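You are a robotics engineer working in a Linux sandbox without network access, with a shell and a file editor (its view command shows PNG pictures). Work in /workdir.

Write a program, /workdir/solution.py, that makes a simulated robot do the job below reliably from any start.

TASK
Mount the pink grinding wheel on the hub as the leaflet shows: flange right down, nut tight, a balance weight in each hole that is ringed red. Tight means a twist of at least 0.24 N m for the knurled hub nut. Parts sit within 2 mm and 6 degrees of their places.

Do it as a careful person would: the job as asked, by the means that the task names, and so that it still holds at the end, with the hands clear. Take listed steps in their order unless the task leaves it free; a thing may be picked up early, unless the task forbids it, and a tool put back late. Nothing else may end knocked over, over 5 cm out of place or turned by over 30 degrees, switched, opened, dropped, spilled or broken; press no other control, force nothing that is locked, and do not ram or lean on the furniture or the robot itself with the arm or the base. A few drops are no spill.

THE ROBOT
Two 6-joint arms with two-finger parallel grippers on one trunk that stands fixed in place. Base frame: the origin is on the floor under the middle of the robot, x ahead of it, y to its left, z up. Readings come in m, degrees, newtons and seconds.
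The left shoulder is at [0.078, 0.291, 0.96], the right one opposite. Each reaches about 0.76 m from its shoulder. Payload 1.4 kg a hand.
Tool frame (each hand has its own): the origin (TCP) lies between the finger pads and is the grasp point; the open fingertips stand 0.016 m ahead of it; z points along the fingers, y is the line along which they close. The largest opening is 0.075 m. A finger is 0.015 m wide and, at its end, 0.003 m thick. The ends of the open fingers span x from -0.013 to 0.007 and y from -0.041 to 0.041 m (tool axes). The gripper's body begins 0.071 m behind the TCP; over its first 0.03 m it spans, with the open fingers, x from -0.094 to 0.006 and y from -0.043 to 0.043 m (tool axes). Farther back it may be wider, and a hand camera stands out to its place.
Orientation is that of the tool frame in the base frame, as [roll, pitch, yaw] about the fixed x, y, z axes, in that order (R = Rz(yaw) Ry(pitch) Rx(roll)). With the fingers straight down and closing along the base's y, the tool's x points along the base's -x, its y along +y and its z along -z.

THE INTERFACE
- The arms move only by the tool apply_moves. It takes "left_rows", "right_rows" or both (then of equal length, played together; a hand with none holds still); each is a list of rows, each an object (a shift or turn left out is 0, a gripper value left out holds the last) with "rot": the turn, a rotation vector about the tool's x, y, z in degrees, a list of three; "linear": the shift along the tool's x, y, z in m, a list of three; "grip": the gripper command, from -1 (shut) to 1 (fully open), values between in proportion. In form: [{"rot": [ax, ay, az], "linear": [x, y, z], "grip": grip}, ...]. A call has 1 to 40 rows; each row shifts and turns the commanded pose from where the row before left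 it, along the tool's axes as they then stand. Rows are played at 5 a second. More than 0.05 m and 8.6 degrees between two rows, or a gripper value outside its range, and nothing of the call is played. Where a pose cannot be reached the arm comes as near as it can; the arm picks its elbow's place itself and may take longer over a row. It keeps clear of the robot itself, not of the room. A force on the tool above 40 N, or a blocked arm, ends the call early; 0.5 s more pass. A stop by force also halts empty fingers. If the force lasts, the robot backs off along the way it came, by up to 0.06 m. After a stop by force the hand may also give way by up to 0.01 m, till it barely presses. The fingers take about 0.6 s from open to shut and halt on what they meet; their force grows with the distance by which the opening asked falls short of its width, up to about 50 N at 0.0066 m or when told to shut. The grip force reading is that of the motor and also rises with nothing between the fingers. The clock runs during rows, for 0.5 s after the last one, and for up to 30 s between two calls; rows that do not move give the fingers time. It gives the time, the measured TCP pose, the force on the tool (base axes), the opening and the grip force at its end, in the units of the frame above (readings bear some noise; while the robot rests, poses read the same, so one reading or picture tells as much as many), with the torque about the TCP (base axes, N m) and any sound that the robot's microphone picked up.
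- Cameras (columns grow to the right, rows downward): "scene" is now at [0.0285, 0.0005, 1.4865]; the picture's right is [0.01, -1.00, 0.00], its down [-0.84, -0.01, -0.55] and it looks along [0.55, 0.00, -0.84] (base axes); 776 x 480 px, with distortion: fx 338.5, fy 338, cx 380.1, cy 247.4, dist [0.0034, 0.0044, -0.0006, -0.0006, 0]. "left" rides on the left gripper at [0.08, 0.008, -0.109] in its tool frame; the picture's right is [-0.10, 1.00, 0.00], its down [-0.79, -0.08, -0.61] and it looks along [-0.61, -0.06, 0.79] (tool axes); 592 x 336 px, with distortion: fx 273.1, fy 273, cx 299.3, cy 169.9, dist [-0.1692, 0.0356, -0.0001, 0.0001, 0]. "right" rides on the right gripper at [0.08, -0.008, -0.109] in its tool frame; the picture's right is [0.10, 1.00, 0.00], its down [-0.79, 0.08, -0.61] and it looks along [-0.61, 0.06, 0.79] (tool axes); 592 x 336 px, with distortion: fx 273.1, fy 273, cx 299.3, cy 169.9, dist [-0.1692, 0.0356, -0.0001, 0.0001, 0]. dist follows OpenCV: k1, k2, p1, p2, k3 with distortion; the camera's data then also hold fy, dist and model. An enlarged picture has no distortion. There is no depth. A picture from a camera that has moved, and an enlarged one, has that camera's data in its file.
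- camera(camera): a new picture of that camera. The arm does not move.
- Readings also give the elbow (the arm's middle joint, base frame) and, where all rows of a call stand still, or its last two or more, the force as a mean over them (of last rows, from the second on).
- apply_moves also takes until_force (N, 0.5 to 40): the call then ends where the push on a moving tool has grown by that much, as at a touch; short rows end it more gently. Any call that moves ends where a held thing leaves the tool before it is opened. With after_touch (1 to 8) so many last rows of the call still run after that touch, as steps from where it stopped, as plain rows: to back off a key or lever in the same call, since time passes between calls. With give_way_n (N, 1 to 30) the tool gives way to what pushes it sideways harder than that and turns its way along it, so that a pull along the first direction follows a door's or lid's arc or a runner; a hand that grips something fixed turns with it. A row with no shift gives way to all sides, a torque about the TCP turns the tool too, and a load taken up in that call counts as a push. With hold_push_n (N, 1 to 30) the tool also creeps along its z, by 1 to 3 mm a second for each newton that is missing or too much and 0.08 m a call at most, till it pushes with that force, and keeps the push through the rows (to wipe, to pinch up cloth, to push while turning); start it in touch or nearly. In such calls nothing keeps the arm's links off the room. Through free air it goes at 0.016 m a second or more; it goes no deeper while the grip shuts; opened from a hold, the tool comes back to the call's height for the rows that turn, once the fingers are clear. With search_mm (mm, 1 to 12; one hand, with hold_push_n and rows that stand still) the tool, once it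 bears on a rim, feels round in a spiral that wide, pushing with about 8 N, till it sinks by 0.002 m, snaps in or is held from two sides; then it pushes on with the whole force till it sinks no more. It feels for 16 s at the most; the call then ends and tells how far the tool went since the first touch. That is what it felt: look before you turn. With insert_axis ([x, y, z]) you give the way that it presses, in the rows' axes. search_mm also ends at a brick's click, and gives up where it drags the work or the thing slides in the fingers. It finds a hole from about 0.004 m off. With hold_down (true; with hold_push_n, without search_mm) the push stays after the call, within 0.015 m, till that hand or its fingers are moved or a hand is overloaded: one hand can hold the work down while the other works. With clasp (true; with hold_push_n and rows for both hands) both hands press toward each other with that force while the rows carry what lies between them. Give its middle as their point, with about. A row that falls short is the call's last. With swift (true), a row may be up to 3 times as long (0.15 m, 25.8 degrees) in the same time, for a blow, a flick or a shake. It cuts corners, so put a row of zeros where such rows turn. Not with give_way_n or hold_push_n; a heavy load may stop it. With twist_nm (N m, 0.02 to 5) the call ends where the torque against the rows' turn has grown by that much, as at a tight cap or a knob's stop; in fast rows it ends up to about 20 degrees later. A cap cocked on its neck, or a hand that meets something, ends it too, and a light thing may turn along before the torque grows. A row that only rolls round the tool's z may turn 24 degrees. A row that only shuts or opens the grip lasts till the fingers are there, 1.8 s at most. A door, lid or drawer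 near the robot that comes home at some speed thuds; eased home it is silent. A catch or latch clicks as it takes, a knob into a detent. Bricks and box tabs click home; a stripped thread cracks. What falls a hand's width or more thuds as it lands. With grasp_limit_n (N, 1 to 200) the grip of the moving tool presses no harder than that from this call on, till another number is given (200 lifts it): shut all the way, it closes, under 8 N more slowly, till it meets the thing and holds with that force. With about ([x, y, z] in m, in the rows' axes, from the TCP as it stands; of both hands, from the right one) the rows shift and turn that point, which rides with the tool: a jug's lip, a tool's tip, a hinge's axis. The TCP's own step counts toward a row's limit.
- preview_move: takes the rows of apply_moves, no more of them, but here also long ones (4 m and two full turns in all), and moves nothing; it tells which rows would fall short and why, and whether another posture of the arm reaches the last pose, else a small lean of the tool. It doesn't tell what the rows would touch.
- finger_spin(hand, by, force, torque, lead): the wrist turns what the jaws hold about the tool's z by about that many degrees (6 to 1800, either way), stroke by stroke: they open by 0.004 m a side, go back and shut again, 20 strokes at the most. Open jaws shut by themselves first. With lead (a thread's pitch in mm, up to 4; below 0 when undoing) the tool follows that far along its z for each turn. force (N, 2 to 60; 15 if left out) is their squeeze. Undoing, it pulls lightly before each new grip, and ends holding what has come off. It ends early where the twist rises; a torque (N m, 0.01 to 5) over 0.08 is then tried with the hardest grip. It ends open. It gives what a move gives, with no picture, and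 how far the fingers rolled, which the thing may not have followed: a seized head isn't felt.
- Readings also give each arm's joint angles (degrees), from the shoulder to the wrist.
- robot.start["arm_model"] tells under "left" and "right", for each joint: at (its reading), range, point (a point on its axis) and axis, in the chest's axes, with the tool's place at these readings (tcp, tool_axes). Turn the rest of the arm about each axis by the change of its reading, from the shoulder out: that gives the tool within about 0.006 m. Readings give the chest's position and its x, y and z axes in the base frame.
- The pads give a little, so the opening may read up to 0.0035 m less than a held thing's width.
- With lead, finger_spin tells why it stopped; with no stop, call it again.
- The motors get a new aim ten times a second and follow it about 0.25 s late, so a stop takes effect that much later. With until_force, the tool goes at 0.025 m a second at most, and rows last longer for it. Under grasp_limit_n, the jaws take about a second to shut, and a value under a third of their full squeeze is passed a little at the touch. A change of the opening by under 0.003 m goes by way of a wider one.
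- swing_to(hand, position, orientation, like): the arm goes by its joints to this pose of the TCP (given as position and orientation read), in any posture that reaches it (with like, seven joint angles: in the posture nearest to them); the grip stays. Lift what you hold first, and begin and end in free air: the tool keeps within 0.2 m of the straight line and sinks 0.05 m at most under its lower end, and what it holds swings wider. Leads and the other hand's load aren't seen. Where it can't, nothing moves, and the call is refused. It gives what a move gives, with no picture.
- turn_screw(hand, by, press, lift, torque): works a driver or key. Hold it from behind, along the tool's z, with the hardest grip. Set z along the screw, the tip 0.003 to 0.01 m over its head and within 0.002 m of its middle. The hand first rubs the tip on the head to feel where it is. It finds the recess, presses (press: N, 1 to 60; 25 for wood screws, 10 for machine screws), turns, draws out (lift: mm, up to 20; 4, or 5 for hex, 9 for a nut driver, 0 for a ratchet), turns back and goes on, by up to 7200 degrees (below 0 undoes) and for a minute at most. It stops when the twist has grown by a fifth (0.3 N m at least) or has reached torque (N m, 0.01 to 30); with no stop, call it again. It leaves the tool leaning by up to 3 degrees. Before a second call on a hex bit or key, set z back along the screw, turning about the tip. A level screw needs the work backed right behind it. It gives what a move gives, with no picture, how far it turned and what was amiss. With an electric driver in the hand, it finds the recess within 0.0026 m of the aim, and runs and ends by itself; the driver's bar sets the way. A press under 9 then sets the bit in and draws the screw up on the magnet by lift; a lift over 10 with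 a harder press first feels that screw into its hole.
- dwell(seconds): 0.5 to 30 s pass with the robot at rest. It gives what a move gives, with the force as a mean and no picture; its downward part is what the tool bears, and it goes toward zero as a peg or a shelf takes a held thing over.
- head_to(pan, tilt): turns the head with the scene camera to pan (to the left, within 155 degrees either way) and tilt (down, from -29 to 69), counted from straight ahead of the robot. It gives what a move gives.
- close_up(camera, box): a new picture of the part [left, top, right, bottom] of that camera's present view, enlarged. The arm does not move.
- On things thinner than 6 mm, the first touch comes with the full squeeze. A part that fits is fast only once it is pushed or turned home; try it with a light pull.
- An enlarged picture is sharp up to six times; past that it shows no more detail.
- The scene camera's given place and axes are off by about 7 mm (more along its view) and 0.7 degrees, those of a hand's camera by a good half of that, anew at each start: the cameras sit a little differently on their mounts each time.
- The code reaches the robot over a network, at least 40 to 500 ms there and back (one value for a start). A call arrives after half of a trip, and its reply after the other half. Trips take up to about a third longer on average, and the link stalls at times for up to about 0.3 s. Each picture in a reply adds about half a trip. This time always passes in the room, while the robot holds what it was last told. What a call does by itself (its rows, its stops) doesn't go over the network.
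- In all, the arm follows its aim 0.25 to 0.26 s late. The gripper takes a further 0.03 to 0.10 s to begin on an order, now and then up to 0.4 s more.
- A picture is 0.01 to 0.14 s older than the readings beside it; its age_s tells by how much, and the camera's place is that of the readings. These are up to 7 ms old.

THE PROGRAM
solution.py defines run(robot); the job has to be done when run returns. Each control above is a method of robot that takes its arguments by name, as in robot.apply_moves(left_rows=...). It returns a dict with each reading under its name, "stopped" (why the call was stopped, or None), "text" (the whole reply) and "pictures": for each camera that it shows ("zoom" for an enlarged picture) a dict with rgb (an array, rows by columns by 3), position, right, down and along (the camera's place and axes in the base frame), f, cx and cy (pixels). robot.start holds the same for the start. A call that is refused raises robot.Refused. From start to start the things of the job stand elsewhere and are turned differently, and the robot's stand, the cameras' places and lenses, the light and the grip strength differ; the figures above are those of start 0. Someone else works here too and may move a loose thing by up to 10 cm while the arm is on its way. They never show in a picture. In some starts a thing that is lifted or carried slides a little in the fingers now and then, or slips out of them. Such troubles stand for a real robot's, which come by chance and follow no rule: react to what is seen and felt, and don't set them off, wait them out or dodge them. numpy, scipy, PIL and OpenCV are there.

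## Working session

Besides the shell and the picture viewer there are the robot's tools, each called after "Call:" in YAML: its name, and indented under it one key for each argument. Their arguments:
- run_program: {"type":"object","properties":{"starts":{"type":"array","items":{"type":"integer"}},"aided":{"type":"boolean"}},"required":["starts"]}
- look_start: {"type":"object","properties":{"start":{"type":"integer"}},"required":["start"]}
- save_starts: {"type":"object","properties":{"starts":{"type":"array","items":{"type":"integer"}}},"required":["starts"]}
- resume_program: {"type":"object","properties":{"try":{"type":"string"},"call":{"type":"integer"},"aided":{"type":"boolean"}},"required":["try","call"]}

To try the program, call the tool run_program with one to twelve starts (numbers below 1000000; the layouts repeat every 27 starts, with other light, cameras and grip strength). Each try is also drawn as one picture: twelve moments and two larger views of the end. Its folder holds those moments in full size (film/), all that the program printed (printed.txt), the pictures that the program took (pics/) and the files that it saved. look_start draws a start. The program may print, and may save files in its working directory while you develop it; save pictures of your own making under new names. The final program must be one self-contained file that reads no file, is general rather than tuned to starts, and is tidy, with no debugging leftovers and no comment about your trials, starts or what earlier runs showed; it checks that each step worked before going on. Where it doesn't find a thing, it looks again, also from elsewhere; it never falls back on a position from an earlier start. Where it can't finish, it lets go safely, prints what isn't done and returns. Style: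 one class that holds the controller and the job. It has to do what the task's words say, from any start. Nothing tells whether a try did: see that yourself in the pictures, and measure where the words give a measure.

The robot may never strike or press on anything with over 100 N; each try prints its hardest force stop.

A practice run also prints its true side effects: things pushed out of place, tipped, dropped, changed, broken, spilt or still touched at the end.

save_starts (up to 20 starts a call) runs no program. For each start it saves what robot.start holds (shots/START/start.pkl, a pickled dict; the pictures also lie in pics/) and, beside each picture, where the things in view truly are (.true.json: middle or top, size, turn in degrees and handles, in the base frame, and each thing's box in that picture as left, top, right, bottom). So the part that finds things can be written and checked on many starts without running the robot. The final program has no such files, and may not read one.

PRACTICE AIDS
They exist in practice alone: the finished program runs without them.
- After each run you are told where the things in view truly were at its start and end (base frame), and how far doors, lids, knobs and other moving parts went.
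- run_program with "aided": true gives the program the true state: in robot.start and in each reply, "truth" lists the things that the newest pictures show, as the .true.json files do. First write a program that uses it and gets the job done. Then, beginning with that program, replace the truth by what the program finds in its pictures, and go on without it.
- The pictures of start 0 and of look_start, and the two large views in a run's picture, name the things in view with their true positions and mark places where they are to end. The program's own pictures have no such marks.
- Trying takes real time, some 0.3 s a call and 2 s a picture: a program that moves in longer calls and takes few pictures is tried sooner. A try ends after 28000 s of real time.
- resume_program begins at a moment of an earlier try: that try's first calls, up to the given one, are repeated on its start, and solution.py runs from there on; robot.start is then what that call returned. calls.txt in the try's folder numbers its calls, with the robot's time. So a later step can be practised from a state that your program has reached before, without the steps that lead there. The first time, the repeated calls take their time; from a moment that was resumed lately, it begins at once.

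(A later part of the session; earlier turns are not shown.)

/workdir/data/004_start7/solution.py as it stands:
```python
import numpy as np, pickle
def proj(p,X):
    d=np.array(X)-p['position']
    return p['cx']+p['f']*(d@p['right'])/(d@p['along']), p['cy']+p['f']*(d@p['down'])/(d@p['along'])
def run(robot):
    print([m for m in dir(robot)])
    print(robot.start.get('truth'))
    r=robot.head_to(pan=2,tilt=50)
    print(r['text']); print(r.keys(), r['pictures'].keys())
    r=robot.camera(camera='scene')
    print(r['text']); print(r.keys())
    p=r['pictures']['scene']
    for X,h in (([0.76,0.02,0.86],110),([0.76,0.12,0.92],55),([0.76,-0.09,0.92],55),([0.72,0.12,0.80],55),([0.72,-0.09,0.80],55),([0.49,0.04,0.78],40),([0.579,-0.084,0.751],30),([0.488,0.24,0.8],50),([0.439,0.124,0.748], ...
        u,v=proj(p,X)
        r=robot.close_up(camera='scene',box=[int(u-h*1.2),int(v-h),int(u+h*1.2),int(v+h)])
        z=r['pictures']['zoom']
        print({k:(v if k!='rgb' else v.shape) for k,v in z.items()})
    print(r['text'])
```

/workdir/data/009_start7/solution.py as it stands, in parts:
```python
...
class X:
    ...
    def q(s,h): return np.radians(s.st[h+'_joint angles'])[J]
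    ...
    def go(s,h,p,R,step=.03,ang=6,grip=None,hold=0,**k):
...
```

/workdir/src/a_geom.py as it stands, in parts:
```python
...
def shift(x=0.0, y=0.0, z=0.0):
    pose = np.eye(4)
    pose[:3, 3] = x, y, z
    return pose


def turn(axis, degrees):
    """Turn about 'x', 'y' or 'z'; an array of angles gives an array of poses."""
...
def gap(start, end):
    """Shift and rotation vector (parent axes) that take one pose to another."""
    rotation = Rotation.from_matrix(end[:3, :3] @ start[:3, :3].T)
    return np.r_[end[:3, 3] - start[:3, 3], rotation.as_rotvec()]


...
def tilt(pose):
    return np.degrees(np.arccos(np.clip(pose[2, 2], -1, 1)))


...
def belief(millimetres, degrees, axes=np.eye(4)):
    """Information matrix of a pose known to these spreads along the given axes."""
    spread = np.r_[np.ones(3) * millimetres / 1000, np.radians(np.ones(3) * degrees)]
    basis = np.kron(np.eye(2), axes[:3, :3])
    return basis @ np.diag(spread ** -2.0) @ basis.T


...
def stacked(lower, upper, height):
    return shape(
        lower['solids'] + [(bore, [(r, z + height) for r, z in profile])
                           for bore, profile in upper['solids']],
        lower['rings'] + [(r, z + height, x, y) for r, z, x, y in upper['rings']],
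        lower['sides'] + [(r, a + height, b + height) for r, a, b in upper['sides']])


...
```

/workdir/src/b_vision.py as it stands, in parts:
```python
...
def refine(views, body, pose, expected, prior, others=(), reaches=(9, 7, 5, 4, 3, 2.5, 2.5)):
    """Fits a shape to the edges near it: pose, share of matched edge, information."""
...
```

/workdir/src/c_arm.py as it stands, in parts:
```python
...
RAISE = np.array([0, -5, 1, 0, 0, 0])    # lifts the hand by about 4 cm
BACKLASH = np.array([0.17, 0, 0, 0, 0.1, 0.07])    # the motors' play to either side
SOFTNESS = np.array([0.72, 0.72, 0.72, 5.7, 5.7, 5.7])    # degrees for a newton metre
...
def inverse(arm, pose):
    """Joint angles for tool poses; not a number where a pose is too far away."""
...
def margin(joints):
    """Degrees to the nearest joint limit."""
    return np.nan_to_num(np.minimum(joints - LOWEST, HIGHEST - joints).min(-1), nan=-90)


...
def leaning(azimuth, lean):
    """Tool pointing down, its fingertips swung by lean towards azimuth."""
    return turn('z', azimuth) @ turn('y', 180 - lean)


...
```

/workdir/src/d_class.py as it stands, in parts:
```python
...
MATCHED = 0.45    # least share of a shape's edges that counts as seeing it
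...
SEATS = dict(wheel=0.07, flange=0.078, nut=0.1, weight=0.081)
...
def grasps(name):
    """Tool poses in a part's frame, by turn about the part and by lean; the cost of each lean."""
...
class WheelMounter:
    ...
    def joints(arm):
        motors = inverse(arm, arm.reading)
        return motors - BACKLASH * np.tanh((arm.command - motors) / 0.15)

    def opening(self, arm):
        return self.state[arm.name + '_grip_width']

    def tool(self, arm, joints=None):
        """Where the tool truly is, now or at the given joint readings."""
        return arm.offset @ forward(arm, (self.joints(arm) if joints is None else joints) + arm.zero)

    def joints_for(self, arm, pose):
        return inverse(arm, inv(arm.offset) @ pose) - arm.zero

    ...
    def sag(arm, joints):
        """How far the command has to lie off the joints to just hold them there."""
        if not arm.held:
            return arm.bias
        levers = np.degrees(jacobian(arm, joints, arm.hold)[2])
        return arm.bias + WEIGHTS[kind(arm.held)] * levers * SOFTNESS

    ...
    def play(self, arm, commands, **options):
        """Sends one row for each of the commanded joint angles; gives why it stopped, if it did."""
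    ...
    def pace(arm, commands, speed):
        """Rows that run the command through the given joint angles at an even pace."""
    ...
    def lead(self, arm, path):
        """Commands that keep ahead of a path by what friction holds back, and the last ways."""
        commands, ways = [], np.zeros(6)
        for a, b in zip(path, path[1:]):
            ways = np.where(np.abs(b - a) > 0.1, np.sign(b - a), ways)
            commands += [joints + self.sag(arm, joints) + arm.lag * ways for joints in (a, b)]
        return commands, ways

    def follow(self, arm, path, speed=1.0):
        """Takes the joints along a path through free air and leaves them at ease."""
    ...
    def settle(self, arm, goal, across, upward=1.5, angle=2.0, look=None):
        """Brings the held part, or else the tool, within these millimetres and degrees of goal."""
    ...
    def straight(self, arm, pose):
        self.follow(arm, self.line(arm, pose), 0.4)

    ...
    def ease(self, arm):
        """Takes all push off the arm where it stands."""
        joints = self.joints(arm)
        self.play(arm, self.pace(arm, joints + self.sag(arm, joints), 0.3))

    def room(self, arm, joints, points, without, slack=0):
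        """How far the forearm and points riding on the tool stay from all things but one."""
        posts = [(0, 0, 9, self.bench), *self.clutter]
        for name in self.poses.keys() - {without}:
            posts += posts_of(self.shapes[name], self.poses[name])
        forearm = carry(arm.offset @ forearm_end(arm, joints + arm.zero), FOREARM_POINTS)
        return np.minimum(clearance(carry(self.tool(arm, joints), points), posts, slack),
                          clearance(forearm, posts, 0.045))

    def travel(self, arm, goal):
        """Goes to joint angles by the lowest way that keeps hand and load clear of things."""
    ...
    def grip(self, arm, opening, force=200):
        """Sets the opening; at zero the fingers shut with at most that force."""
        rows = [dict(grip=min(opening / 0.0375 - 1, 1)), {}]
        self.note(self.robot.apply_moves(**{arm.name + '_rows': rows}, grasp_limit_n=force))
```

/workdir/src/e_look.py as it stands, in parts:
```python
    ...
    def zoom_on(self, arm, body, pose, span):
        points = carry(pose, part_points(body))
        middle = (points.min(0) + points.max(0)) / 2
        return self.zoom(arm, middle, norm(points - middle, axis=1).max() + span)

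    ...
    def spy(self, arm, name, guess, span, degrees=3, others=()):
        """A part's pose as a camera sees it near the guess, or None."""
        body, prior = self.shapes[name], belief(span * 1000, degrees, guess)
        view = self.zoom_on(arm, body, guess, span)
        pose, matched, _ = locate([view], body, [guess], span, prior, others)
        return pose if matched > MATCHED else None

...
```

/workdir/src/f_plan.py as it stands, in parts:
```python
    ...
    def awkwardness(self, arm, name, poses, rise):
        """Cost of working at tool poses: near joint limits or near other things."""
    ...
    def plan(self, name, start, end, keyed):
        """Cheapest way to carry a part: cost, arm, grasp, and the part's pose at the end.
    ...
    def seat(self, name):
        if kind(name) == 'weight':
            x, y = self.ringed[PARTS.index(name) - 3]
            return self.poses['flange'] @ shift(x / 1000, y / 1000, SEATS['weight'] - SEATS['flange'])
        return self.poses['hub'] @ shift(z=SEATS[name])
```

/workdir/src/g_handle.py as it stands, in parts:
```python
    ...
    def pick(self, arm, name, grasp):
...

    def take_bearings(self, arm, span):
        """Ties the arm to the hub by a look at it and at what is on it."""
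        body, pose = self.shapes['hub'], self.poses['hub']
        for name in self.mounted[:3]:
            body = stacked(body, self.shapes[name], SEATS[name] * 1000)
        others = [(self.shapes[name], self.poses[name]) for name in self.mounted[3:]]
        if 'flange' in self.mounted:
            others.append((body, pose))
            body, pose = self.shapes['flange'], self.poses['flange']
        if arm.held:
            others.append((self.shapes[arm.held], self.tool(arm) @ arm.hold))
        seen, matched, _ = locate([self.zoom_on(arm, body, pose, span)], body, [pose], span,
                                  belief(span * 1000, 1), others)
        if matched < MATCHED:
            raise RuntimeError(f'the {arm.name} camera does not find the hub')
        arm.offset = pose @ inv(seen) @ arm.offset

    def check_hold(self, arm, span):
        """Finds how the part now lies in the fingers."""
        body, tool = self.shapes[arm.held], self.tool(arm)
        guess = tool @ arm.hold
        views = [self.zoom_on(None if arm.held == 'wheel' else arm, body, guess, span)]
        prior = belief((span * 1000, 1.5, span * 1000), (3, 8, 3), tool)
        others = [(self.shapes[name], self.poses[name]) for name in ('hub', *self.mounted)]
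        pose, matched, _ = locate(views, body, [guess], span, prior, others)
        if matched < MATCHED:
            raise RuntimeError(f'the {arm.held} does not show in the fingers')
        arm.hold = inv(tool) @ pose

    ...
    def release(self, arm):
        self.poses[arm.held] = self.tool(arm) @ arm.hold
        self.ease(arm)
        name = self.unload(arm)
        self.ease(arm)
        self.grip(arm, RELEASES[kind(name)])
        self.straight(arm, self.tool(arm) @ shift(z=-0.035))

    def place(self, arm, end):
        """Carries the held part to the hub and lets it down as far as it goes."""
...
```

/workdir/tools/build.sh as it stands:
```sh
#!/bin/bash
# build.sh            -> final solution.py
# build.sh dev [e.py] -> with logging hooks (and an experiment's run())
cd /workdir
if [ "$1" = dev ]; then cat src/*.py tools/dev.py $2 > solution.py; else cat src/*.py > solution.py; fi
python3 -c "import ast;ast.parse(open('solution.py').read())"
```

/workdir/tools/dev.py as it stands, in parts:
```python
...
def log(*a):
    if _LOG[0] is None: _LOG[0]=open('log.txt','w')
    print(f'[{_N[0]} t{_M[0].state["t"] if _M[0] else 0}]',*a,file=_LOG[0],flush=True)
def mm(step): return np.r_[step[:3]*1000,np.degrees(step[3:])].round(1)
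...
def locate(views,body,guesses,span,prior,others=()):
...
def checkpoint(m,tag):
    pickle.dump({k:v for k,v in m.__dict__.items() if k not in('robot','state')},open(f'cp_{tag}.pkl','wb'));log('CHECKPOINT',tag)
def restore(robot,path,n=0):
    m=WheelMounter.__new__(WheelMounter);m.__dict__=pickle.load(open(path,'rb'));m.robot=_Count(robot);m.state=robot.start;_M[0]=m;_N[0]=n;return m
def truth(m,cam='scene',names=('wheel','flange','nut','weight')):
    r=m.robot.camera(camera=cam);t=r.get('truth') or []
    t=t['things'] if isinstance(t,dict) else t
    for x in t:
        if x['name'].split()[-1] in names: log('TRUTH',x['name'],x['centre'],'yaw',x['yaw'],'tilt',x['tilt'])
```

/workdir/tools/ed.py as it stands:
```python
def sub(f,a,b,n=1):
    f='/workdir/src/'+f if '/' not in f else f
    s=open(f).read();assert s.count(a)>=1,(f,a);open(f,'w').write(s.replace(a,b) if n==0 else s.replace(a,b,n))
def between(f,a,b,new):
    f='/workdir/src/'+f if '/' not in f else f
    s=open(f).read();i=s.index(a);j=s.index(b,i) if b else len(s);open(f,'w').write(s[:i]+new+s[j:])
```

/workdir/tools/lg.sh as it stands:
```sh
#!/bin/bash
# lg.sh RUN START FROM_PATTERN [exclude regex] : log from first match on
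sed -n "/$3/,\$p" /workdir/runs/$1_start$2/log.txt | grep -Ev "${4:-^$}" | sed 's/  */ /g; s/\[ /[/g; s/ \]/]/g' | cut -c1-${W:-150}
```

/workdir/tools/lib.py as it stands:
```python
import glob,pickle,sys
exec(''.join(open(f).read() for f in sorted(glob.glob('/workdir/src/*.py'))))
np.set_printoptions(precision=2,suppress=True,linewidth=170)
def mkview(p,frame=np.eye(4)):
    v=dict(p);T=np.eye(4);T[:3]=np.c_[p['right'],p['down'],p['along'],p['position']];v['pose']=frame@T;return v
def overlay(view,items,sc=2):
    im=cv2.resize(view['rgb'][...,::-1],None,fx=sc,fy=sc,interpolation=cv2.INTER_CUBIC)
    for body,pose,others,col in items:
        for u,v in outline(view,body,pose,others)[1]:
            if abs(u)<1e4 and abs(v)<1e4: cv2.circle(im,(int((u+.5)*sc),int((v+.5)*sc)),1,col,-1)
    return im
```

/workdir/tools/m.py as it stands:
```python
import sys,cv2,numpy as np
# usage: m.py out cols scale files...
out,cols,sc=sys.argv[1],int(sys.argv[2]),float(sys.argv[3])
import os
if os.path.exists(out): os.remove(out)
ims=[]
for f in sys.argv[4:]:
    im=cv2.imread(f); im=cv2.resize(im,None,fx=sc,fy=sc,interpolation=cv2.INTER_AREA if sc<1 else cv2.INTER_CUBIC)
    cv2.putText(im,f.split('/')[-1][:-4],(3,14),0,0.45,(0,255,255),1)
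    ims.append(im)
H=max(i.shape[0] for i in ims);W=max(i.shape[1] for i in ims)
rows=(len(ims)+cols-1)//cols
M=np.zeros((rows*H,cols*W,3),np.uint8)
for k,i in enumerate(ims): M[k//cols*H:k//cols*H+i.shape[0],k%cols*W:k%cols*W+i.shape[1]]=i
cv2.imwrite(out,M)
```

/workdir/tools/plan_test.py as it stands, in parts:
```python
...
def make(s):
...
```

```bash
cd /workdir && cat > /tmp/p.py <<'EOF'
exec(open('tools/ed.py').read())
sub('c_arm.py',"BACKLASH =","PEDESTAL = (-4.84, 0, 5, 0.893)    # the robot's own base plate, as a post: x, y, radius, top\nBACKLASH =")
sub('d_class.py',"posts = [(0, 0, 9, self.bench), *self.clutter]","posts = [(0, 0, 9, self.bench), PEDESTAL, *self.clutter]")
EOF
python3 /tmp/p.py; python3 tools/plan_test.py; cat > /tmp/t.py <<'EOF'
exec(open('/workdir/tools/plan_test.py').read().split("if __name__")[0])
seen=set()
for s in range(27):
    m=make(s);h=m.poses['hub'][:3,3]
    out=[]
    for a in m.arms:
        o=[]
        for lean in (0,10,20,30,40):
            az=np.arange(-180,180,5.)
            P=shift(*h+(0,0,.112))@leaning(az,lean)
            mg=margin(inverse(a,P))
            o.append('%3d'%((mg>8).sum()*5))
        out.append(a.name[0]+' '+' '.join(o))
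    print(s,h[:2],' | '.join(out))
EOF
python3 /tmp/t.py
```

```text
0 wh l c16.6  m  6/  2 [-85 -76  90] | fl r c1.45e+12 m 23/-90 l25 | nu l c2.47  m 66/ 51 l25 | we r c9.96  m 30/ 22 l45 | we l c3.56  m 17/ 55 l40
1 wh r c16.7  m 14/ 28 [-58  45 -90] | fl r c1.37e+03 m -4/-14 l50 | nu l c2.38  m 65/ 39 l20 | we l c10.8  m 49/ 27 l20 | we l c2.02  m 58/ 31 l25
2 wh r c11.3  m 40/ 11 [-76  32 -90] | fl r c2.22e+03 m 19/ 24 l54 | nu l c2.41  m 60/ 32 l20 | we l c19.5  m 16/ 30 l25 | we r c43.3  m 60/ 18 l50
3 wh r c75.5  m 31/ 10 [-61 -77  90] | fl l c0.769 m 38/ 55 l20 | nu l c2.44  m 25/ 53 l20 | we l c3.92  m 28/ 26 l5 | we l c2.3   m 30/ 51 l30
4 wh l c5.64  m 34/  8 [-76 -79  90] | fl r c1.94  m 39/ 33 l30 | nu l c2.38  m 65/ 41 l20 | we r c9.97  m 39/ 22 l45 | we l c1.87  m 29/ 41 l25
5 wh l c10.3  m  6/  4 [-83  78 -89] | fl r c1.64  m 35/ 27 l25 | nu r c2.65  m 72/ 39 l30 | we r c10    m 29/ 22 l45 | we l c1.68  m 42/ 32 l20
6 wh l c6.64  m 16/  7 [-80 -79  90] | fl r c1.58  m 30/ 39 l30 | nu l c2.38  m 64/ 41 l20 | we r c10.1  m 46/ 22 l45 | we l c4.37  m 17/ 51 l45
7 wh l c5.63  m 26/  8 [-78 -79  90] | fl r c1.76  m 39/ 34 l30 | nu l c2.42  m 61/ 51 l25 | we r c9.95  m 23/ 22 l45 | we l c9.68  m 27/ 51 l45
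8 wh l c4.66  m 18/ 10 [-77 -74  90] | fl r c1.45e+12 m-90/ 32 l20 | nu r c2.43  m 71/ 43 l25 | we r c9.28  m 32/ 32 l45 | we r c18    m 74/ 32 l25
9 wh l c6.04  m 18/  6 [-81 -78  90] | fl r c1.45e+12 m 25/-90 l20 | nu l c2.38  m 36/ 41 l20 | we r c10.1  m 21/ 22 l45 | we l c2.17  m 34/ 47 l30
10 wh l c4.14  m 33/ 17 [-68 -70  90] | fl r c5.32  m 15/ 30 l15 | nu r c2.38  m 57/ 41 l20 | we r c6.97  m 63/ 24 l15 | we r c10.6  m 68/ 35 l20
11 wh l c130   m 23/ -7 [-95 -84  90] | fl l c1.66  m 23/ 32 l20 | nu l c2.38  m 71/ 53 l20 | we l c2.81  m 46/ 26 l5 | we l c1.66  m 51/ 38 l15
12 wh r c189   m 18/ 10 [-69  77 -89] | fl r c1.99  m 53/ 34 l30 | nu l c2.38  m 71/ 41 l20 | we r c9.96  m 26/ 22 l45 | we l c6.65  m 18/ 55 l40
13 wh r c43.1  m 29/ 13 [-74 -61  90] | fl l c1.3   m 21/ 56 l25 | nu l c2.38  m 45/ 53 l20 | we l c2.81  m 51/ 26 l5 | we l c1.66  m 50/ 38 l15
14 wh r c5.22  m 33/ 14 [-72 -73  90] | fl r c1.8   m 20/ 48 l30 | nu l c2.43  m 63/ 42 l25 | we r c9.31  m 24/ 32 l45 | we l c2.6   m 28/ 54 l35
15 wh l c161   m 32/ -7 [-95 -84  90] | fl l c1.98  m 27/ 42 l20 | nu l c2.5   m 47/ 61 l25 | we l c2.81  m 51/ 26 l5 | we l c1.78  m 34/ 41 l20
16 wh l c7.09  m 51/  8 [-79 -71  90] | fl r c1.69  m 31/ 27 l25 | nu l c2.41  m 67/ 41 l20 | we r c9.94  m 27/ 22 l45 | we l c4.71  m 21/ 55 l40
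17 wh l c50.5  m 10/ -2 [-90 -83  90] | fl l c30.6  m 18/  7 l40 | nu l c2.39  m 27/ 48 l20 | we l c3.74  m 48/ 25 l10 | we l c1.88  m 45/ 30 l15
18 wh l c9.64  m 28/  4 [-83 -71  90] | fl r c1.16  m 27/ 27 l25 | nu l c2.41  m 65/ 41 l20 | we r c10.4  m 39/ 23 l45 | we l c2.75  m 19/ 47 l30
19 wh l c126   m 18/ -7 [-95 -84  90] | fl l c1.39  m 20/ 40 l20 | nu l c2.41  m 31/ 53 l20 | we l c2.81  m 41/ 26 l5 | we l c1.81  m 25/ 38 l15
20 wh l c5.7   m 31/  8 [-78 -79  90] | fl r c122   m 42/ 21 l50 | nu l c2.38  m 66/ 41 l20 | we r c10.3  m 50/ 22 l45 | we l c1.68  m 40/ 32 l20
21 wh r c15.5  m 22/ 23 [-64  44 -90] | fl l c27.1  m 25/ 13 l40 | nu l c2.38  m 64/ 47 l20 | we r c808   m -8/ 23 l85 | we l c13.8  m 20/ 41 l50
22 wh l c20.9  m 22/  0 [-88 -84  90] | fl l c1.07  m 23/ 59 l25 | nu l c2.38  m 46/ 48 l20 | we l c3.77  m 46/ 25 l10 | we l c1.7   m 50/ 30 l15
23 wh l c227   m 31/ -7 [-95 -84  90] | fl l c2.46  m 27/ 26 l30 | nu l c2.42  m 27/ 53 l20 | we l c2.81  m 48/ 26 l5 | we l c1.82  m 24/ 41 l20
24 wh r c9.33  m 23/ 18 [-69  42 -90] | fl r c1.45e+12 m 23/-90 l30 | nu l c2.41  m 57/ 32 l20 | we l c17.9  m 56/ 30 l25 | we l c2.84  m 21/ 42 l35
25 wh l c7.52  m 17/  6 [-81 -78  90] | fl r c1.54  m 28/ 41 l30 | nu l c2.39  m 44/ 41 l20 | we r c9.9   m 27/ 22 l45 | we l c4.37  m 25/ 51 l45
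26 wh l c12.2  m 30/  4 [-83 -69  90] | fl l c6.18  m 17/ 41 l40 | nu l c2.41  m 68/ 32 l20 | we l c17.9  m 55/ 30 l25 | we l c1.96  m 51/ 31 l25
0 [0.5  0.05] l  55 185 175 175 170 | r   0   0   0 105 130
1 [0.55 0.15] l  35   0 170 170 170 | r   0   0   0   0   0
2 [0.55 0.1 ] l   0   0 130 150 160 | r   0   0   0   0  45
3 [0.45 0.15] l 230 225 215 205 190 | r   0   0   0  30  95
4 [0.5  0.05] l  55 185 175 175 170 | r   0   0   0 105 130
5 [0.5  0.05] l  55 185 175 175 170 | r   0   0   0 105 130
6 [0.5  0.05] l  55 185 175 175 170 | r   0   0   0 105 130
7 [0.5  0.05] l  55 185 175 175 170 | r   0   0   0 105 130
8 [0.5 0. ] l   0   0 120 145 155 | r   0   0 120 145 155
9 [0.5  0.05] l  55 185 175 175 170 | r   0   0   0 105 130
10 [ 0.5  -0.05] l   0   0   0 105 130 | r  55 185 175 175 170
11 [0.45 0.15] l 230 225 215 205 190 | r   0   0   0  30 100
12 [0.5  0.05] l  55 185 175 175 170 | r   0   0   0 105 130
13 [0.45 0.15] l 230 225 215 205 190 | r   0   0   0  30  95
14 [0.5 0. ] l   0   0 120 145 155 | r   0   0 120 145 155
15 [0.45 0.15] l 230 225 215 205 190 | r   0   0   0  30  95
16 [0.5  0.05] l  55 185 175 175 170 | r   0   0   0 105 130
17 [0.5  0.15] l 230 225 215 200 185 | r   0   0   0   0  50
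18 [0.5  0.05] l  55 185 175 175 170 | r   0   0   0 110 130
19 [0.45 0.15] l 230 225 215 205 190 | r   0   0   0  30  95
20 [0.5  0.05] l  55 185 175 175 170 | r   0   0   0 105 130
21 [0.51 0.17] l 165 225 215 195 185 | r   0   0   0   0   0
22 [0.5  0.15] l 230 225 215 200 185 | r   0   0   0   0  50
23 [0.45 0.15] l 230 225 215 205 190 | r   0   0   0  30  95
24 [0.55 0.1 ] l   0   0 130 150 160 | r   0   0   0   0  45
25 [0.5  0.05] l  55 185 175 175 170 | r   0   0   0 110 130
26 [0.55 0.1 ] l   0   0 130 150 160 | r   0   0   0   0  45
```

```bash
cd /workdir && cat > /tmp/e.py <<'EOF'

def run(robot):
    m=restore(robot,'/workdir/data/cp/s4_flange.pkl',160)
    for a in m.arms: a.bias=np.zeros(6)
    n='nut'
    c,a,G,E=m.plan(n,m.poses[n],m.seat(n),False);log('PLAN',c,a.name,180-tilt(G))
    m.pick(a,n,G);checkpoint(m,'held'+n)
    m.place(a,E);truth(m,a.name,[n]);checkpoint(m,'placed'+n)
EOF
tools/build.sh dev /tmp/e.py
```

```text
(no output)
```

Call:
resume_program:
  try: "024_start4"
  call: 160
  aided: true

```text
start 4: the program crashed; ended at 244 s after 25 calls; force stops 0; side effects: wheel nut is still touched; picture: runs/027_start4/film.png
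truly, at the start (base frame, m): pink grinding wheel middle [0.414, 0.164, 0.814], turned -63.0 degrees; wheel flange middle [0.55, -0.066, 0.751], turned -21.0 degrees; balance weight middle [0.386, -0.036, 0.751], turned 40.0 degrees; balance weight middle [0.376, -0.179, 0.751], turned -165.0 degrees; knurled hub nut middle [0.362, 0.021, 0.748], turned -31.0 degrees; wheel cradle middle [0.414, 0.164, 0.762], turned -63.0 degrees; small beech block middle [0.442, -0.16, 0.751], turned -90.0 degrees
truly, at the end (base frame, m): pink grinding wheel middle [0.502, 0.05, 0.81], turned -49.0 degrees; wheel flange middle [0.502, 0.05, 0.829], turned -88.0 degrees; balance weight middle [0.369, -0.039, 0.746], turned 100.0 degrees; balance weight middle [0.376, -0.179, 0.751], turned -165.0 degrees; knurled hub nut middle [0.495, 0.049, 0.883], turned -38.0 degrees; wheel cradle middle [0.409, 0.163, 0.762], turned -63.0 degrees; leaflet middle [0.731, 0.01, 0.873], turned -86.0 degrees; small beech block middle [0.442, -0.16, 0.751], turned -90.0 degrees
Traceback (most recent call last):
  File "solution.py", line 1178, in run
    m.place(a,E);truth(m,a.name,[n]);checkpoint(m,'placed'+n)
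    ~~~~~~~^^^^^
  File "solution.py", line 1147, in g
    r=f(self,*a,**k)
  File "solution.py", line 1086, in place
    self.enter(arm, rim, across)
    ~~~~~~~~~~^^^^^^^^^^^^^^^^^^
  File "solution.py", line 1052, in enter
    self.settle(arm, above, across, 2.5, 1.5, lambda: self.sight(arm))
    ~~~~~~~~~~~^^^^^^^^^^^^^^^^^^^^^^^^^^^^^^^^^^^^^^^^^^^^^^^^^^^^^^^
  File "solution.py", line 1147, in g
    r=f(self,*a,**k)
  File "solution.py", line 683, in settle
    look()
    ~~~~^^
  File "solution.py", line 1052, in <lambda>
    self.settle(arm, above, across, 2.5, 1.5, lambda: self.sight(arm))
                                                      ~~~~~~~~~~^^^^^
  File "solution.py", line 1147, in g
    r=f(self,*a,**k)
  File "solution.py", line 1044, in sight
    self.take_bearings(arm, span)
    ~~~~~~~~~~~~~~~~~~^^^^^^^^^^^
  File "solution.py", line 1027, in take_bearings
    raise RuntimeError(f'the {arm.name} camera does not find the hub')
RuntimeError: the left camera does not find the hub
```

```bash
cd /workdir && W=170 tools/lg.sh 027 4 PLAN; ls runs/027_start4; python3 tools/m.py /tmp/a.png 3 0.75 $(ls runs/027_start4/fit*.jpg | tail -9)
```

```text
[160 t209.4] PLAN 26.627548616060498 left 20.0
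[160 t209.4] PICK ['left', 'nut']
[161 t211.1] grip (0.075,) 0.0751 0.2
[162 t216.9] follow l 2 [-44. 30. 108. 22. -4. -15.] err [-0.14 0.26 0.08 -0.14 -0.2 -0.22] bias [0.1 -0.1 -0. 0.1 0.1 0.1] lag [0.2 1.1 0.8 1. 1.3 1.1]
[163 t216.9] fit nut q 0.60 d [-4.4 -0.2 6.5 -0.7 -0.2 0.] at [356.7 23.2 744.2] tilt 0.5
[164 t218.5] grip (0.046,) 0.0461 0.1
[165 t220.4] follow l 1 [-44. 30. 110. 19. -4. -16.] err [0.15 -0.4 -0.07 0.44 -0.15 -0.12] bias [0.1 -0. 0. -0.1 0.1 0.1] lag [0.2 1.3 0.8 1.2 1.3 1.]
[166 t220.4] fit nut q 0.46 d [1.5 -1.6 -2.3 -0.9 -1.6 0.] at [362.6 21.8 735.5] tilt 1.5
[167 t222.2] tap [0. 0.82 0. -1.08 0.43 0.] got [0.18 0.91 -0.08 -0.82 0.51 0.11]
[168 t222.2] fit nut q 0.53 d [-3.2 2.2 3.9 -0.8 0.4 0.] at [357.9 25.6 741.6] tilt 0.9
[169 t224.1] tap [-0.27 -0.71 0. 1.09 0. 0.] got [-0.12 -0.11 0.08 1.19 -0.23 -0.03]
[170 t224.1] fit nut q 0.56 d [0.2 0.2 -0.4 -0.6 0.2 0.] at [361.2 23.6 737.4] tilt 0.7
[171 t225.9] tap [-0.21 -0.61 0. -0.19 0. 0.] got [-0.02 -0.18 -0.04 -0.1 0.14 0.1]
[172 t225.9] fit nut q 0.53 d [-0.3 0. -0.1 -0.7 0.3 0.] at [360.8 23.4 737.7] tilt 0.8
[172 t225.9] settle 7 calls, left [-0. -1.6 2.7 -0.4 -0.8 -0.]
[173 t228.5] follow l 1 [-44. 36. 109. 14. -4. -15.] err [-0.23 -0.27 0.37 -0.04 0.07 0.55] bias [0.1 0.1 -0.1 -0. 0.1 -0.1] lag [0.2 1.4 1. 1.2 1.3 0.7]
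[174 t228.5] fit nut q 0.56 d [-0.9 0.4 -0.1 -0.4 0.5 0.] at [360.2 23.8 737.7] tilt 0.9
[175 t230.4] tap [0. 0. 0. -0.23 -0.37 0.] got [-0.14 -0.07 0.04 -0.4 -0.44 -0.07]
[176 t230.4] fit nut q 0.57 d [-0.3 -0.8 0.1 -0.5 0.4 0.] at [360.8 22.6 737.9] tilt 0.7
[177 t232.2] tap [0. 0.3 0. -0.19 0. 0.] got [-0.02 0.16 0. -0.35 -0.02 -0.05]
[178 t232.2] fit nut q 0.58 d [0.1 -0.2 0. -0.6 0.2 0.] at [361.2 23.2 737.8] tilt 0.6
[178 t232.2] settle 5 calls, left [-0.6 0.8 -1.1 -0. 0.7 0.7]
[179 t233.8] grip (0,) 0.0304 51.1
[180 t236.5] follow l 2 [-44. 30. 106. 24. -5. -15.] err [0.14 0.77 -0.14 -0.11 0.01 0.15] bias [0.1 -0.3 -0. 0. 0.1 -0.1] lag [0.2 1.7 1. 1.2 1.3 0.7]
[180 t236.5] CHECKPOINT heldnut
[180 t236.5] PLACE ['left']
[181 t241.0] follow l 3 [-30. 44. 52. 63. 3. 5.] err [-0.29 0.31 -0.61 0.66 -0.15 -0.1] bias [0.2 -0.5 0.3 -0.4 0.2 -0.1] lag [0.3 1.6 0.8 1. 1.4 0.8]
[182 t243.3] follow l 2 [-30. 44. 62. 53. 3. 5.] err [-0.17 0.77 -0.64 0.23 -0.19 -0.22] bias [0.2 -0.7 0.7 -0.5 0.2 -0.1] lag [0.3 1.8 1. 1.1 1.4 0.8]
[183 t243.3] fit flange q 0.53 d [5. 1.4 -3.5 -1. -0.1 -0.] at [503.4 55.6 817.8] tilt 1.3
[184 t243.3] fit nut q 0.60 d [0.9 -0.6 -5.2 -0.7 -1.1 -0.] at [494.7 50. 875.6] tilt 1.0
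[184 t243.3] SIGHT from seat [-3.7 -4.4 32.3] axis [-1. -0.2] yaw 172.6
[185 t243.3] fit flange q 0.43 d [-0.8 1.1 1.4 1. 0.1 0.4] at [497.7 55.4 822.7] tilt 0.7
calls.txt
cp_heldnut.pkl
film
film.png
fit0163_nut.jpg
fit0166_nut.jpg
fit0168_nut.jpg
fit0170_nut.jpg
fit0172_nut.jpg
fit0174_nut.jpg
fit0176_nut.jpg
fit0178_nut.jpg
fit0183_flange.jpg
fit0184_nut.jpg
fit0185_flange.jpg
log.txt
pics
printed.txt
solution.py
```

View /tmp/a.png

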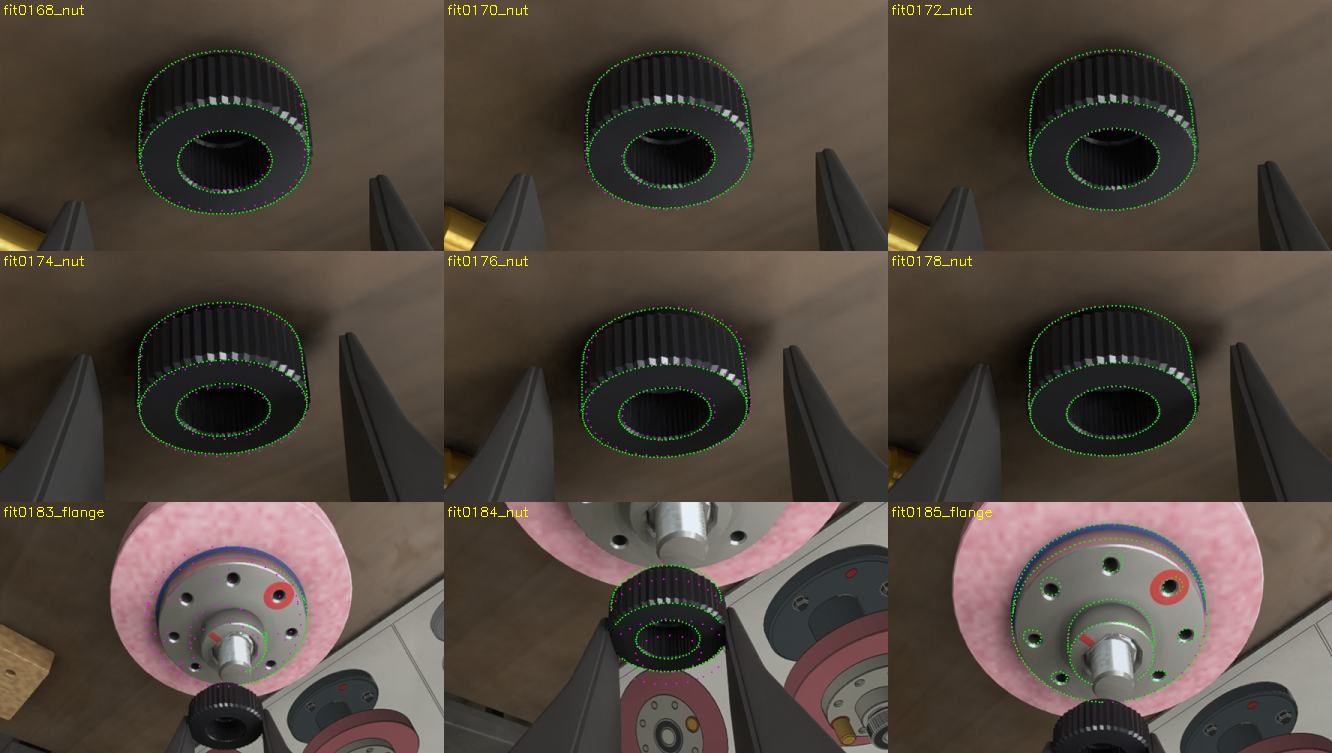

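```bash
cd /workdir && ls runs/027_start4/pics | tail -8; python3 tools/m.py /tmp/a.png 2 1.3 $(ls runs/027_start4/pics/*.png | tail -2) runs/027_start4/fit0184_nut.jpg runs/027_start4/fit0185_flange.jpg
```

```text
206_zoom.json
206_zoom.png
212_zoom.json
212_zoom.png
213_zoom.json
213_zoom.png
214_zoom.json
214_zoom.png
```

View /tmp/a.png

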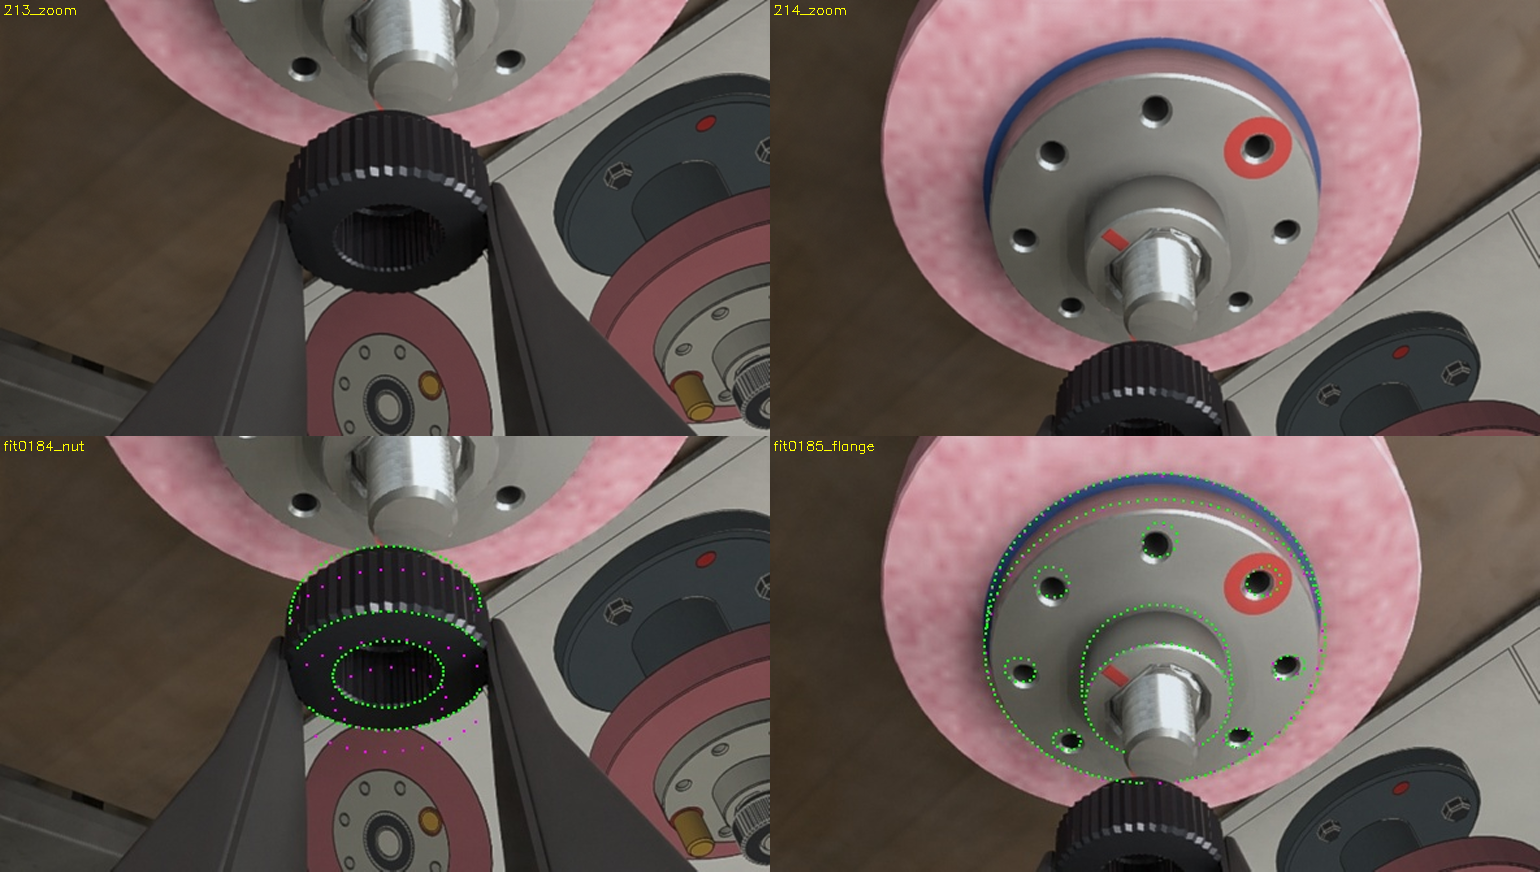

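```bash
cd /workdir && cat > /tmp/p.py <<'EOF'
exec(open('tools/ed.py').read())
between('g_handle.py',"    def take_bearings","    def check_hold",'''    def take_bearings(self, arm, span):
        """Ties the arm to the hub by a look at it and at what is on it."""
        body, pose = self.shapes['hub'], self.poses['hub']
        for name in self.mounted[:2]:
            body = stacked(body, self.shapes[name], SEATS[name] * 1000)
        others = [(self.shapes[name], self.tool(arm) @ arm.hold if name == arm.held else where)
                  for name, where in self.poses.items() if name not in ('hub', *self.mounted[:2])]
        views, prior = [self.zoom_on(arm, body, pose, span)], belief(span * 1000, 1)
        if 'flange' in self.mounted:
            views = [self.zoom_on(arm, self.shapes['flange'], self.poses['flange'], span)]
        seen, matched, _ = locate(views, body, [pose], span, prior, others)
        if 'flange' in self.mounted:    # the wheel has play, so the last word goes to the flange
            others.append((body, seen))
            seen, pose = seen @ shift(z=SEATS['flange']), self.poses['flange']
            seen, matched, _ = refine(views, self.shapes['flange'], seen, seen, prior, others, [3] * 3)
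        if matched < MATCHED:
            raise RuntimeError(f'the {arm.name} camera does not find the hub')
        arm.offset = pose @ inv(seen) @ arm.offset

''')
sub('g_handle.py','''        views, prior = [self.zoom_on(arm, body, pose, span)], belief(span * 1000, 1)
        if 'flange' in self.mounted:
            views = [self.zoom_on(arm, self.shapes['flange'], self.poses['flange'], span)]
''','''        top = (['hub'] + self.mounted[:2])[-1]
        views = [self.zoom_on(arm, self.shapes[top], self.poses[top], span)]
        prior = belief(span * 1000, 1)
''')
sub('g_handle.py',"if 'flange' in self.mounted:    # the wheel","if top == 'flange':    # the wheel")
EOF
python3 /tmp/p.py; cp runs/027_start4/cp_heldnut.pkl data/cp/s4_heldnut.pkl; cat > /tmp/e.py <<'EOF'
KEEP=True
def run(robot):
    m=restore(robot,'/workdir/data/cp/s4_heldnut.pkl',180)
    n='nut';a=m.arms[0]
    G=inv(a.hold);E=m.seat(n)@turn('z',172.6)
    try: m.place(a,E)
    finally: truth(m,a.name,[n]);checkpoint(m,'placed'+n)
EOF
tools/build.sh dev /tmp/e.py; tail -5 runs/027_start4/calls.txt | cut -c1-200;  head -3 runs/027_start4/calls.txt | cut -c1-200
```

```text
181 241.0 s apply_moves
182 243.3 s apply_moves
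183 243.5 s close_up
184 243.9 s close_up
185 244.2 s close_up
1 4.4 s apply_moves
2 8.7 s apply_moves
3 10.0 s head_to
```

Call:
resume_program:
  try: "027_start4"
  call: 180
  aided: true

```text
start 4: the program ran to its end; ended at 270 s after 22 calls; force stops 0; side effects: wheel nut is still touched; picture: runs/028_start4/film.png
truly, at the start (base frame, m): pink grinding wheel middle [0.414, 0.164, 0.814], turned -63.0 degrees; wheel flange middle [0.55, -0.066, 0.751], turned -21.0 degrees; balance weight middle [0.386, -0.036, 0.751], turned 40.0 degrees; balance weight middle [0.376, -0.179, 0.751], turned -165.0 degrees; knurled hub nut middle [0.362, 0.021, 0.748], turned -31.0 degrees; wheel cradle middle [0.414, 0.164, 0.762], turned -63.0 degrees; small beech block middle [0.442, -0.16, 0.751], turned -90.0 degrees
truly, at the end (base frame, m): pink grinding wheel middle [0.502, 0.05, 0.81], turned -49.0 degrees; wheel flange middle [0.502, 0.05, 0.829], turned -88.0 degrees; balance weight middle [0.369, -0.039, 0.746], turned 100.0 degrees; balance weight middle [0.376, -0.179, 0.751], turned -165.0 degrees; knurled hub nut middle [0.502, 0.05, 0.857], turned -36.0 degrees; wheel cradle middle [0.409, 0.163, 0.762], turned -63.0 degrees; leaflet middle [0.731, 0.01, 0.873], turned -86.0 degrees; small beech block middle [0.442, -0.16, 0.751], turned -90.0 degrees
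```

```bash
cd /workdir && W=170 tools/lg.sh 028 4 PLACE;  python3 tools/m.py /tmp/a.png 3 0.75 $(ls runs/028_start4/fit*.jpg | tail -9)
```

```text
[180 t236.5] PLACE ['left']
[181 t241.0] follow l 3 [-30. 43. 52. 62. 3. 5.] err [-0.25 0.07 -0.24 0.34 0.04 -0.07] bias [0.2 -0.4 0.1 -0.2 0.1 -0.1] lag [0.3 1.7 0.9 1.1 1.3 0.8]
[182 t243.3] follow l 2 [-30. 43. 62. 53. 3. 5.] err [-0.18 0.57 -0.32 0.02 0.03 -0.09] bias [0.2 -0.5 0.3 -0.2 0.1 -0.1] lag [0.3 1.8 1. 1.1 1.3 0.8]
[183 t243.3] fit x q 0.80 d [6.8 -1.1 -6.6 -0.3 -0. 1.7] at [505.5 52.7 736.7] tilt 0.7
[184 t243.3] fit nut q 0.69 d [0.6 -0.4 -2.9 -0.5 -0.6 -0.] at [492.1 52.6 880.6] tilt 0.8
[184 t243.3] SIGHT from seat [-6.3 -1.8 37.3] axis [-0.6 0.5] yaw 170.7
[185 t243.3] fit x q 0.75 d [0.3 -0.4 -0.6 -0.1 -0. -0.] at [499. 53.4 742.7] tilt 0.5
[186 t243.3] fit nut q 0.55 d [-0.2 0.1 0.2 -0.1 -0. -0.] at [492. 52.7 880.9] tilt 0.8
[186 t243.3] SIGHT from seat [-6.4 -1.7 37.6] axis [-0.6 0.6] yaw 170.7
[187 t247.4] follow l 1 [-30. 45. 62. 51. 2. 5.] err [-0.1 -0.24 0.11 0.01 -0.05 0.03] bias [0.2 -0.4 0.3 -0.2 0.1 -0.1] lag [0.3 1.9 1. 1.1 1.3 0.8]
[188 t247.4] fit x q 0.76 d [-0.2 -0.2 -0.8 0.1 -0. -0.1] at [498.6 53.6 742.5] tilt 0.3
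[189 t247.4] fit nut q 0.59 d [-0.2 0.2 0.2 0.1 0.1 0.] at [498.6 53.9 866.1] tilt 1.2
[189 t247.4] SIGHT from seat [0.2 -0.5 22.8] axis [-1. -0.7] yaw 171.1
[190 t249.8] tap [0. 0.25 0. -0.18 -0.09 0.] got [-0.01 -0.02 0.08 -0.16 0. -0.07]
[191 t249.8] fit x q 0.76 d [-0.4 -0.7 -0.6 -0.1 0.1 -0.] at [498.4 53.2 742.7] tilt 0.4
[192 t249.8] fit nut q 0.61 d [0.1 -0.1 -0.1 0. 0. 0.] at [499.2 53.7 866.] tilt 1.3
[192 t249.8] SIGHT from seat [0.8 -0.7 22.7] axis [-1.1 -0.7] yaw 171.2
[192 t249.8] settle 8 calls, left [-0.1 0.3 -1.9 -1. 0.9 1.4]
[193 t253.6] dip 0.012 got [-0.08 1.16 -0.01 -0.05 -0.03 -0.01] lead [0.09 2.15 -0.07 0.19 0.02 0.08]
[194 t253.6] fit x q 0.80 d [-0.5 -0.4 -1.9 0. 0.1 -0.1] at [498.2 53.5 741.4] tilt 0.3
[195 t253.6] fit nut q 0.58 d [0.1 -0.1 -0.1 -0.1 -0.1 -0.] at [497.9 54.5 857.7] tilt 1.2
[195 t253.6] SIGHT from seat [-0.5 0.1 14.4] axis [-0.4 -1.1] yaw 171.2
[196 t261.2] work_in got [0.34 -0.62 2.36 -2.61 0.23 -0.94] lead [0.15 0.74 1.75 -2.19 0.71 -0.4]
[197 t261.2] fit x q 0.78 d [1.2 0.4 0.2 -0.1 0. -0.] at [499.9 54.3 743.5] tilt 0.5
[198 t261.2] fit nut q 0.60 d [-0.2 -0. -0.1 -0.4 0.9 0.] at [498.4 54.2 852.1] tilt 0.1
[198 t261.2] SIGHT from seat [0. -0.2 8.8] axis [0.1 0.1] yaw 172.3
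[199 t268.8] work_in got [-0.06 -0.41 0.76 -0.75 0.03 -0.31] lead [0.07 0.52 2.06 -2.51 -0.1 0.]
[200 t268.8] fit x q 0.78 d [-0.2 -1.2 -0.2 -0.1 0.1 -0.1] at [498.6 52.6 743.1] tilt 0.4
[201 t268.8] fit nut q 0.59 d [-0.3 0.2 0.2 0.4 0.4 0.] at [498.2 54.3 852.3] tilt 0.2
[201 t268.8] SIGHT from seat [-0.1 -0.1 9.] axis [0.2 -0.] yaw 172.5
[202 t268.8] TRUTH knurled hub nut [0.502, 0.05, 0.857] yaw -36.0 tilt 0
[202 t268.8] CHECKPOINT placednut
```

View /tmp/a.png

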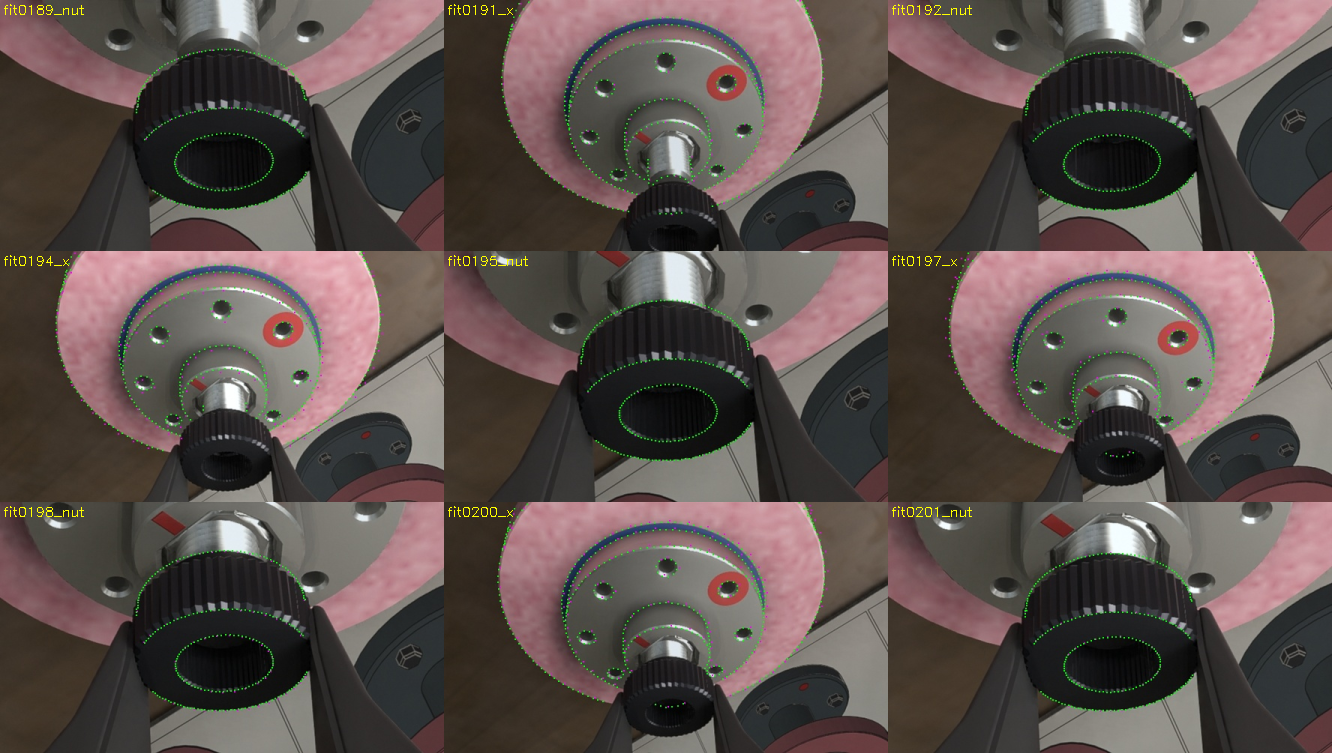

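```bash
cd /workdir && cp runs/028_start4/cp_placednut.pkl data/cp/s4_placednut.pkl; mkdir -p data/fits; cp runs/028_start4/fit*.pkl data/fits/; cat > src/h_nut.py <<'EOF'

    # ------------------------------------------------------------ the nut

    def longest_stroke(self):
        """The arm, and its grasps in clockwise order, that turn the nut farthest in one go."""
        options, lean_costs = grasps('nut')
        strokes = []
        for arm in self.arms:
            free = self.awkwardness(arm, 'nut', self.poses['nut'] @ options, 0.02) < 4
            for first, lean in np.argwhere(free):
                turns = first - np.arange(len(free))
                turns = turns[:free[turns, lean].argmin()]
                strokes.append((len(turns) - 3 * lean_costs[lean], arm, options[turns, lean]))
        return max(strokes, key=lambda stroke: stroke[0])[1:]
EOF
cat > /tmp/e.py <<'EOF'
KEEP=True
def run(robot):
    m=restore(robot,'/workdir/data/cp/s4_placednut.pkl',202)
    n='nut';a=m.arms[0]
    m.release(a);truth(m,a.name,[n])
    m.poses[n]=shift(z=.009)@m.seat(n)
    a,S=m.longest_stroke();log('STROKE',a.name,len(S),180-tilt(S[0]))
    for k in range(4):
        P=m.poses[n]@S
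        m.grip(a,.05)
        if k==0:
            m.travel(a,m.joints_for(a,P[0]@shift(z=-.035)));m.take_bearings(a,.01);m.straight(a,P[0])
        else: m.follow(a,m.joints_for(a,P[::-1]))
        m.settle(a,P[0],2,1.5,3,lambda:m.take_bearings(a,.006))
        seen=m.spy(a,n,m.poses[n],.004,1);log('NUT',mm(gap(m.seat(n),seen)) if seen is not None else None)
        if seen is not None: m.poses[n][2,3]=seen[2,3]
        m.grip(a,0,20)
        path=np.vstack([m.joints(a),m.joints_for(a,shift(z=-.002)@P[1:])])
        c,w=m.lead(a,path);rows=m.pace(a,c,1)
        st=m.play(a,rows+[rows[-1]]*2);q=m.joints(a)
        log('STROKE end',st,q.round(0),'behind',a.command-q-m.sag(a,q)-a.lag*w,'ways',w,'M',m.state[a.name+'_moment'],'F',m.state[a.name+'_wrist_force'],m.opening(a))
        truth(m,a.name,[n]);m.ease(a)
    checkpoint(m,'s')
EOF
tools/build.sh dev /tmp/e.py
```

```text
(no output)
```

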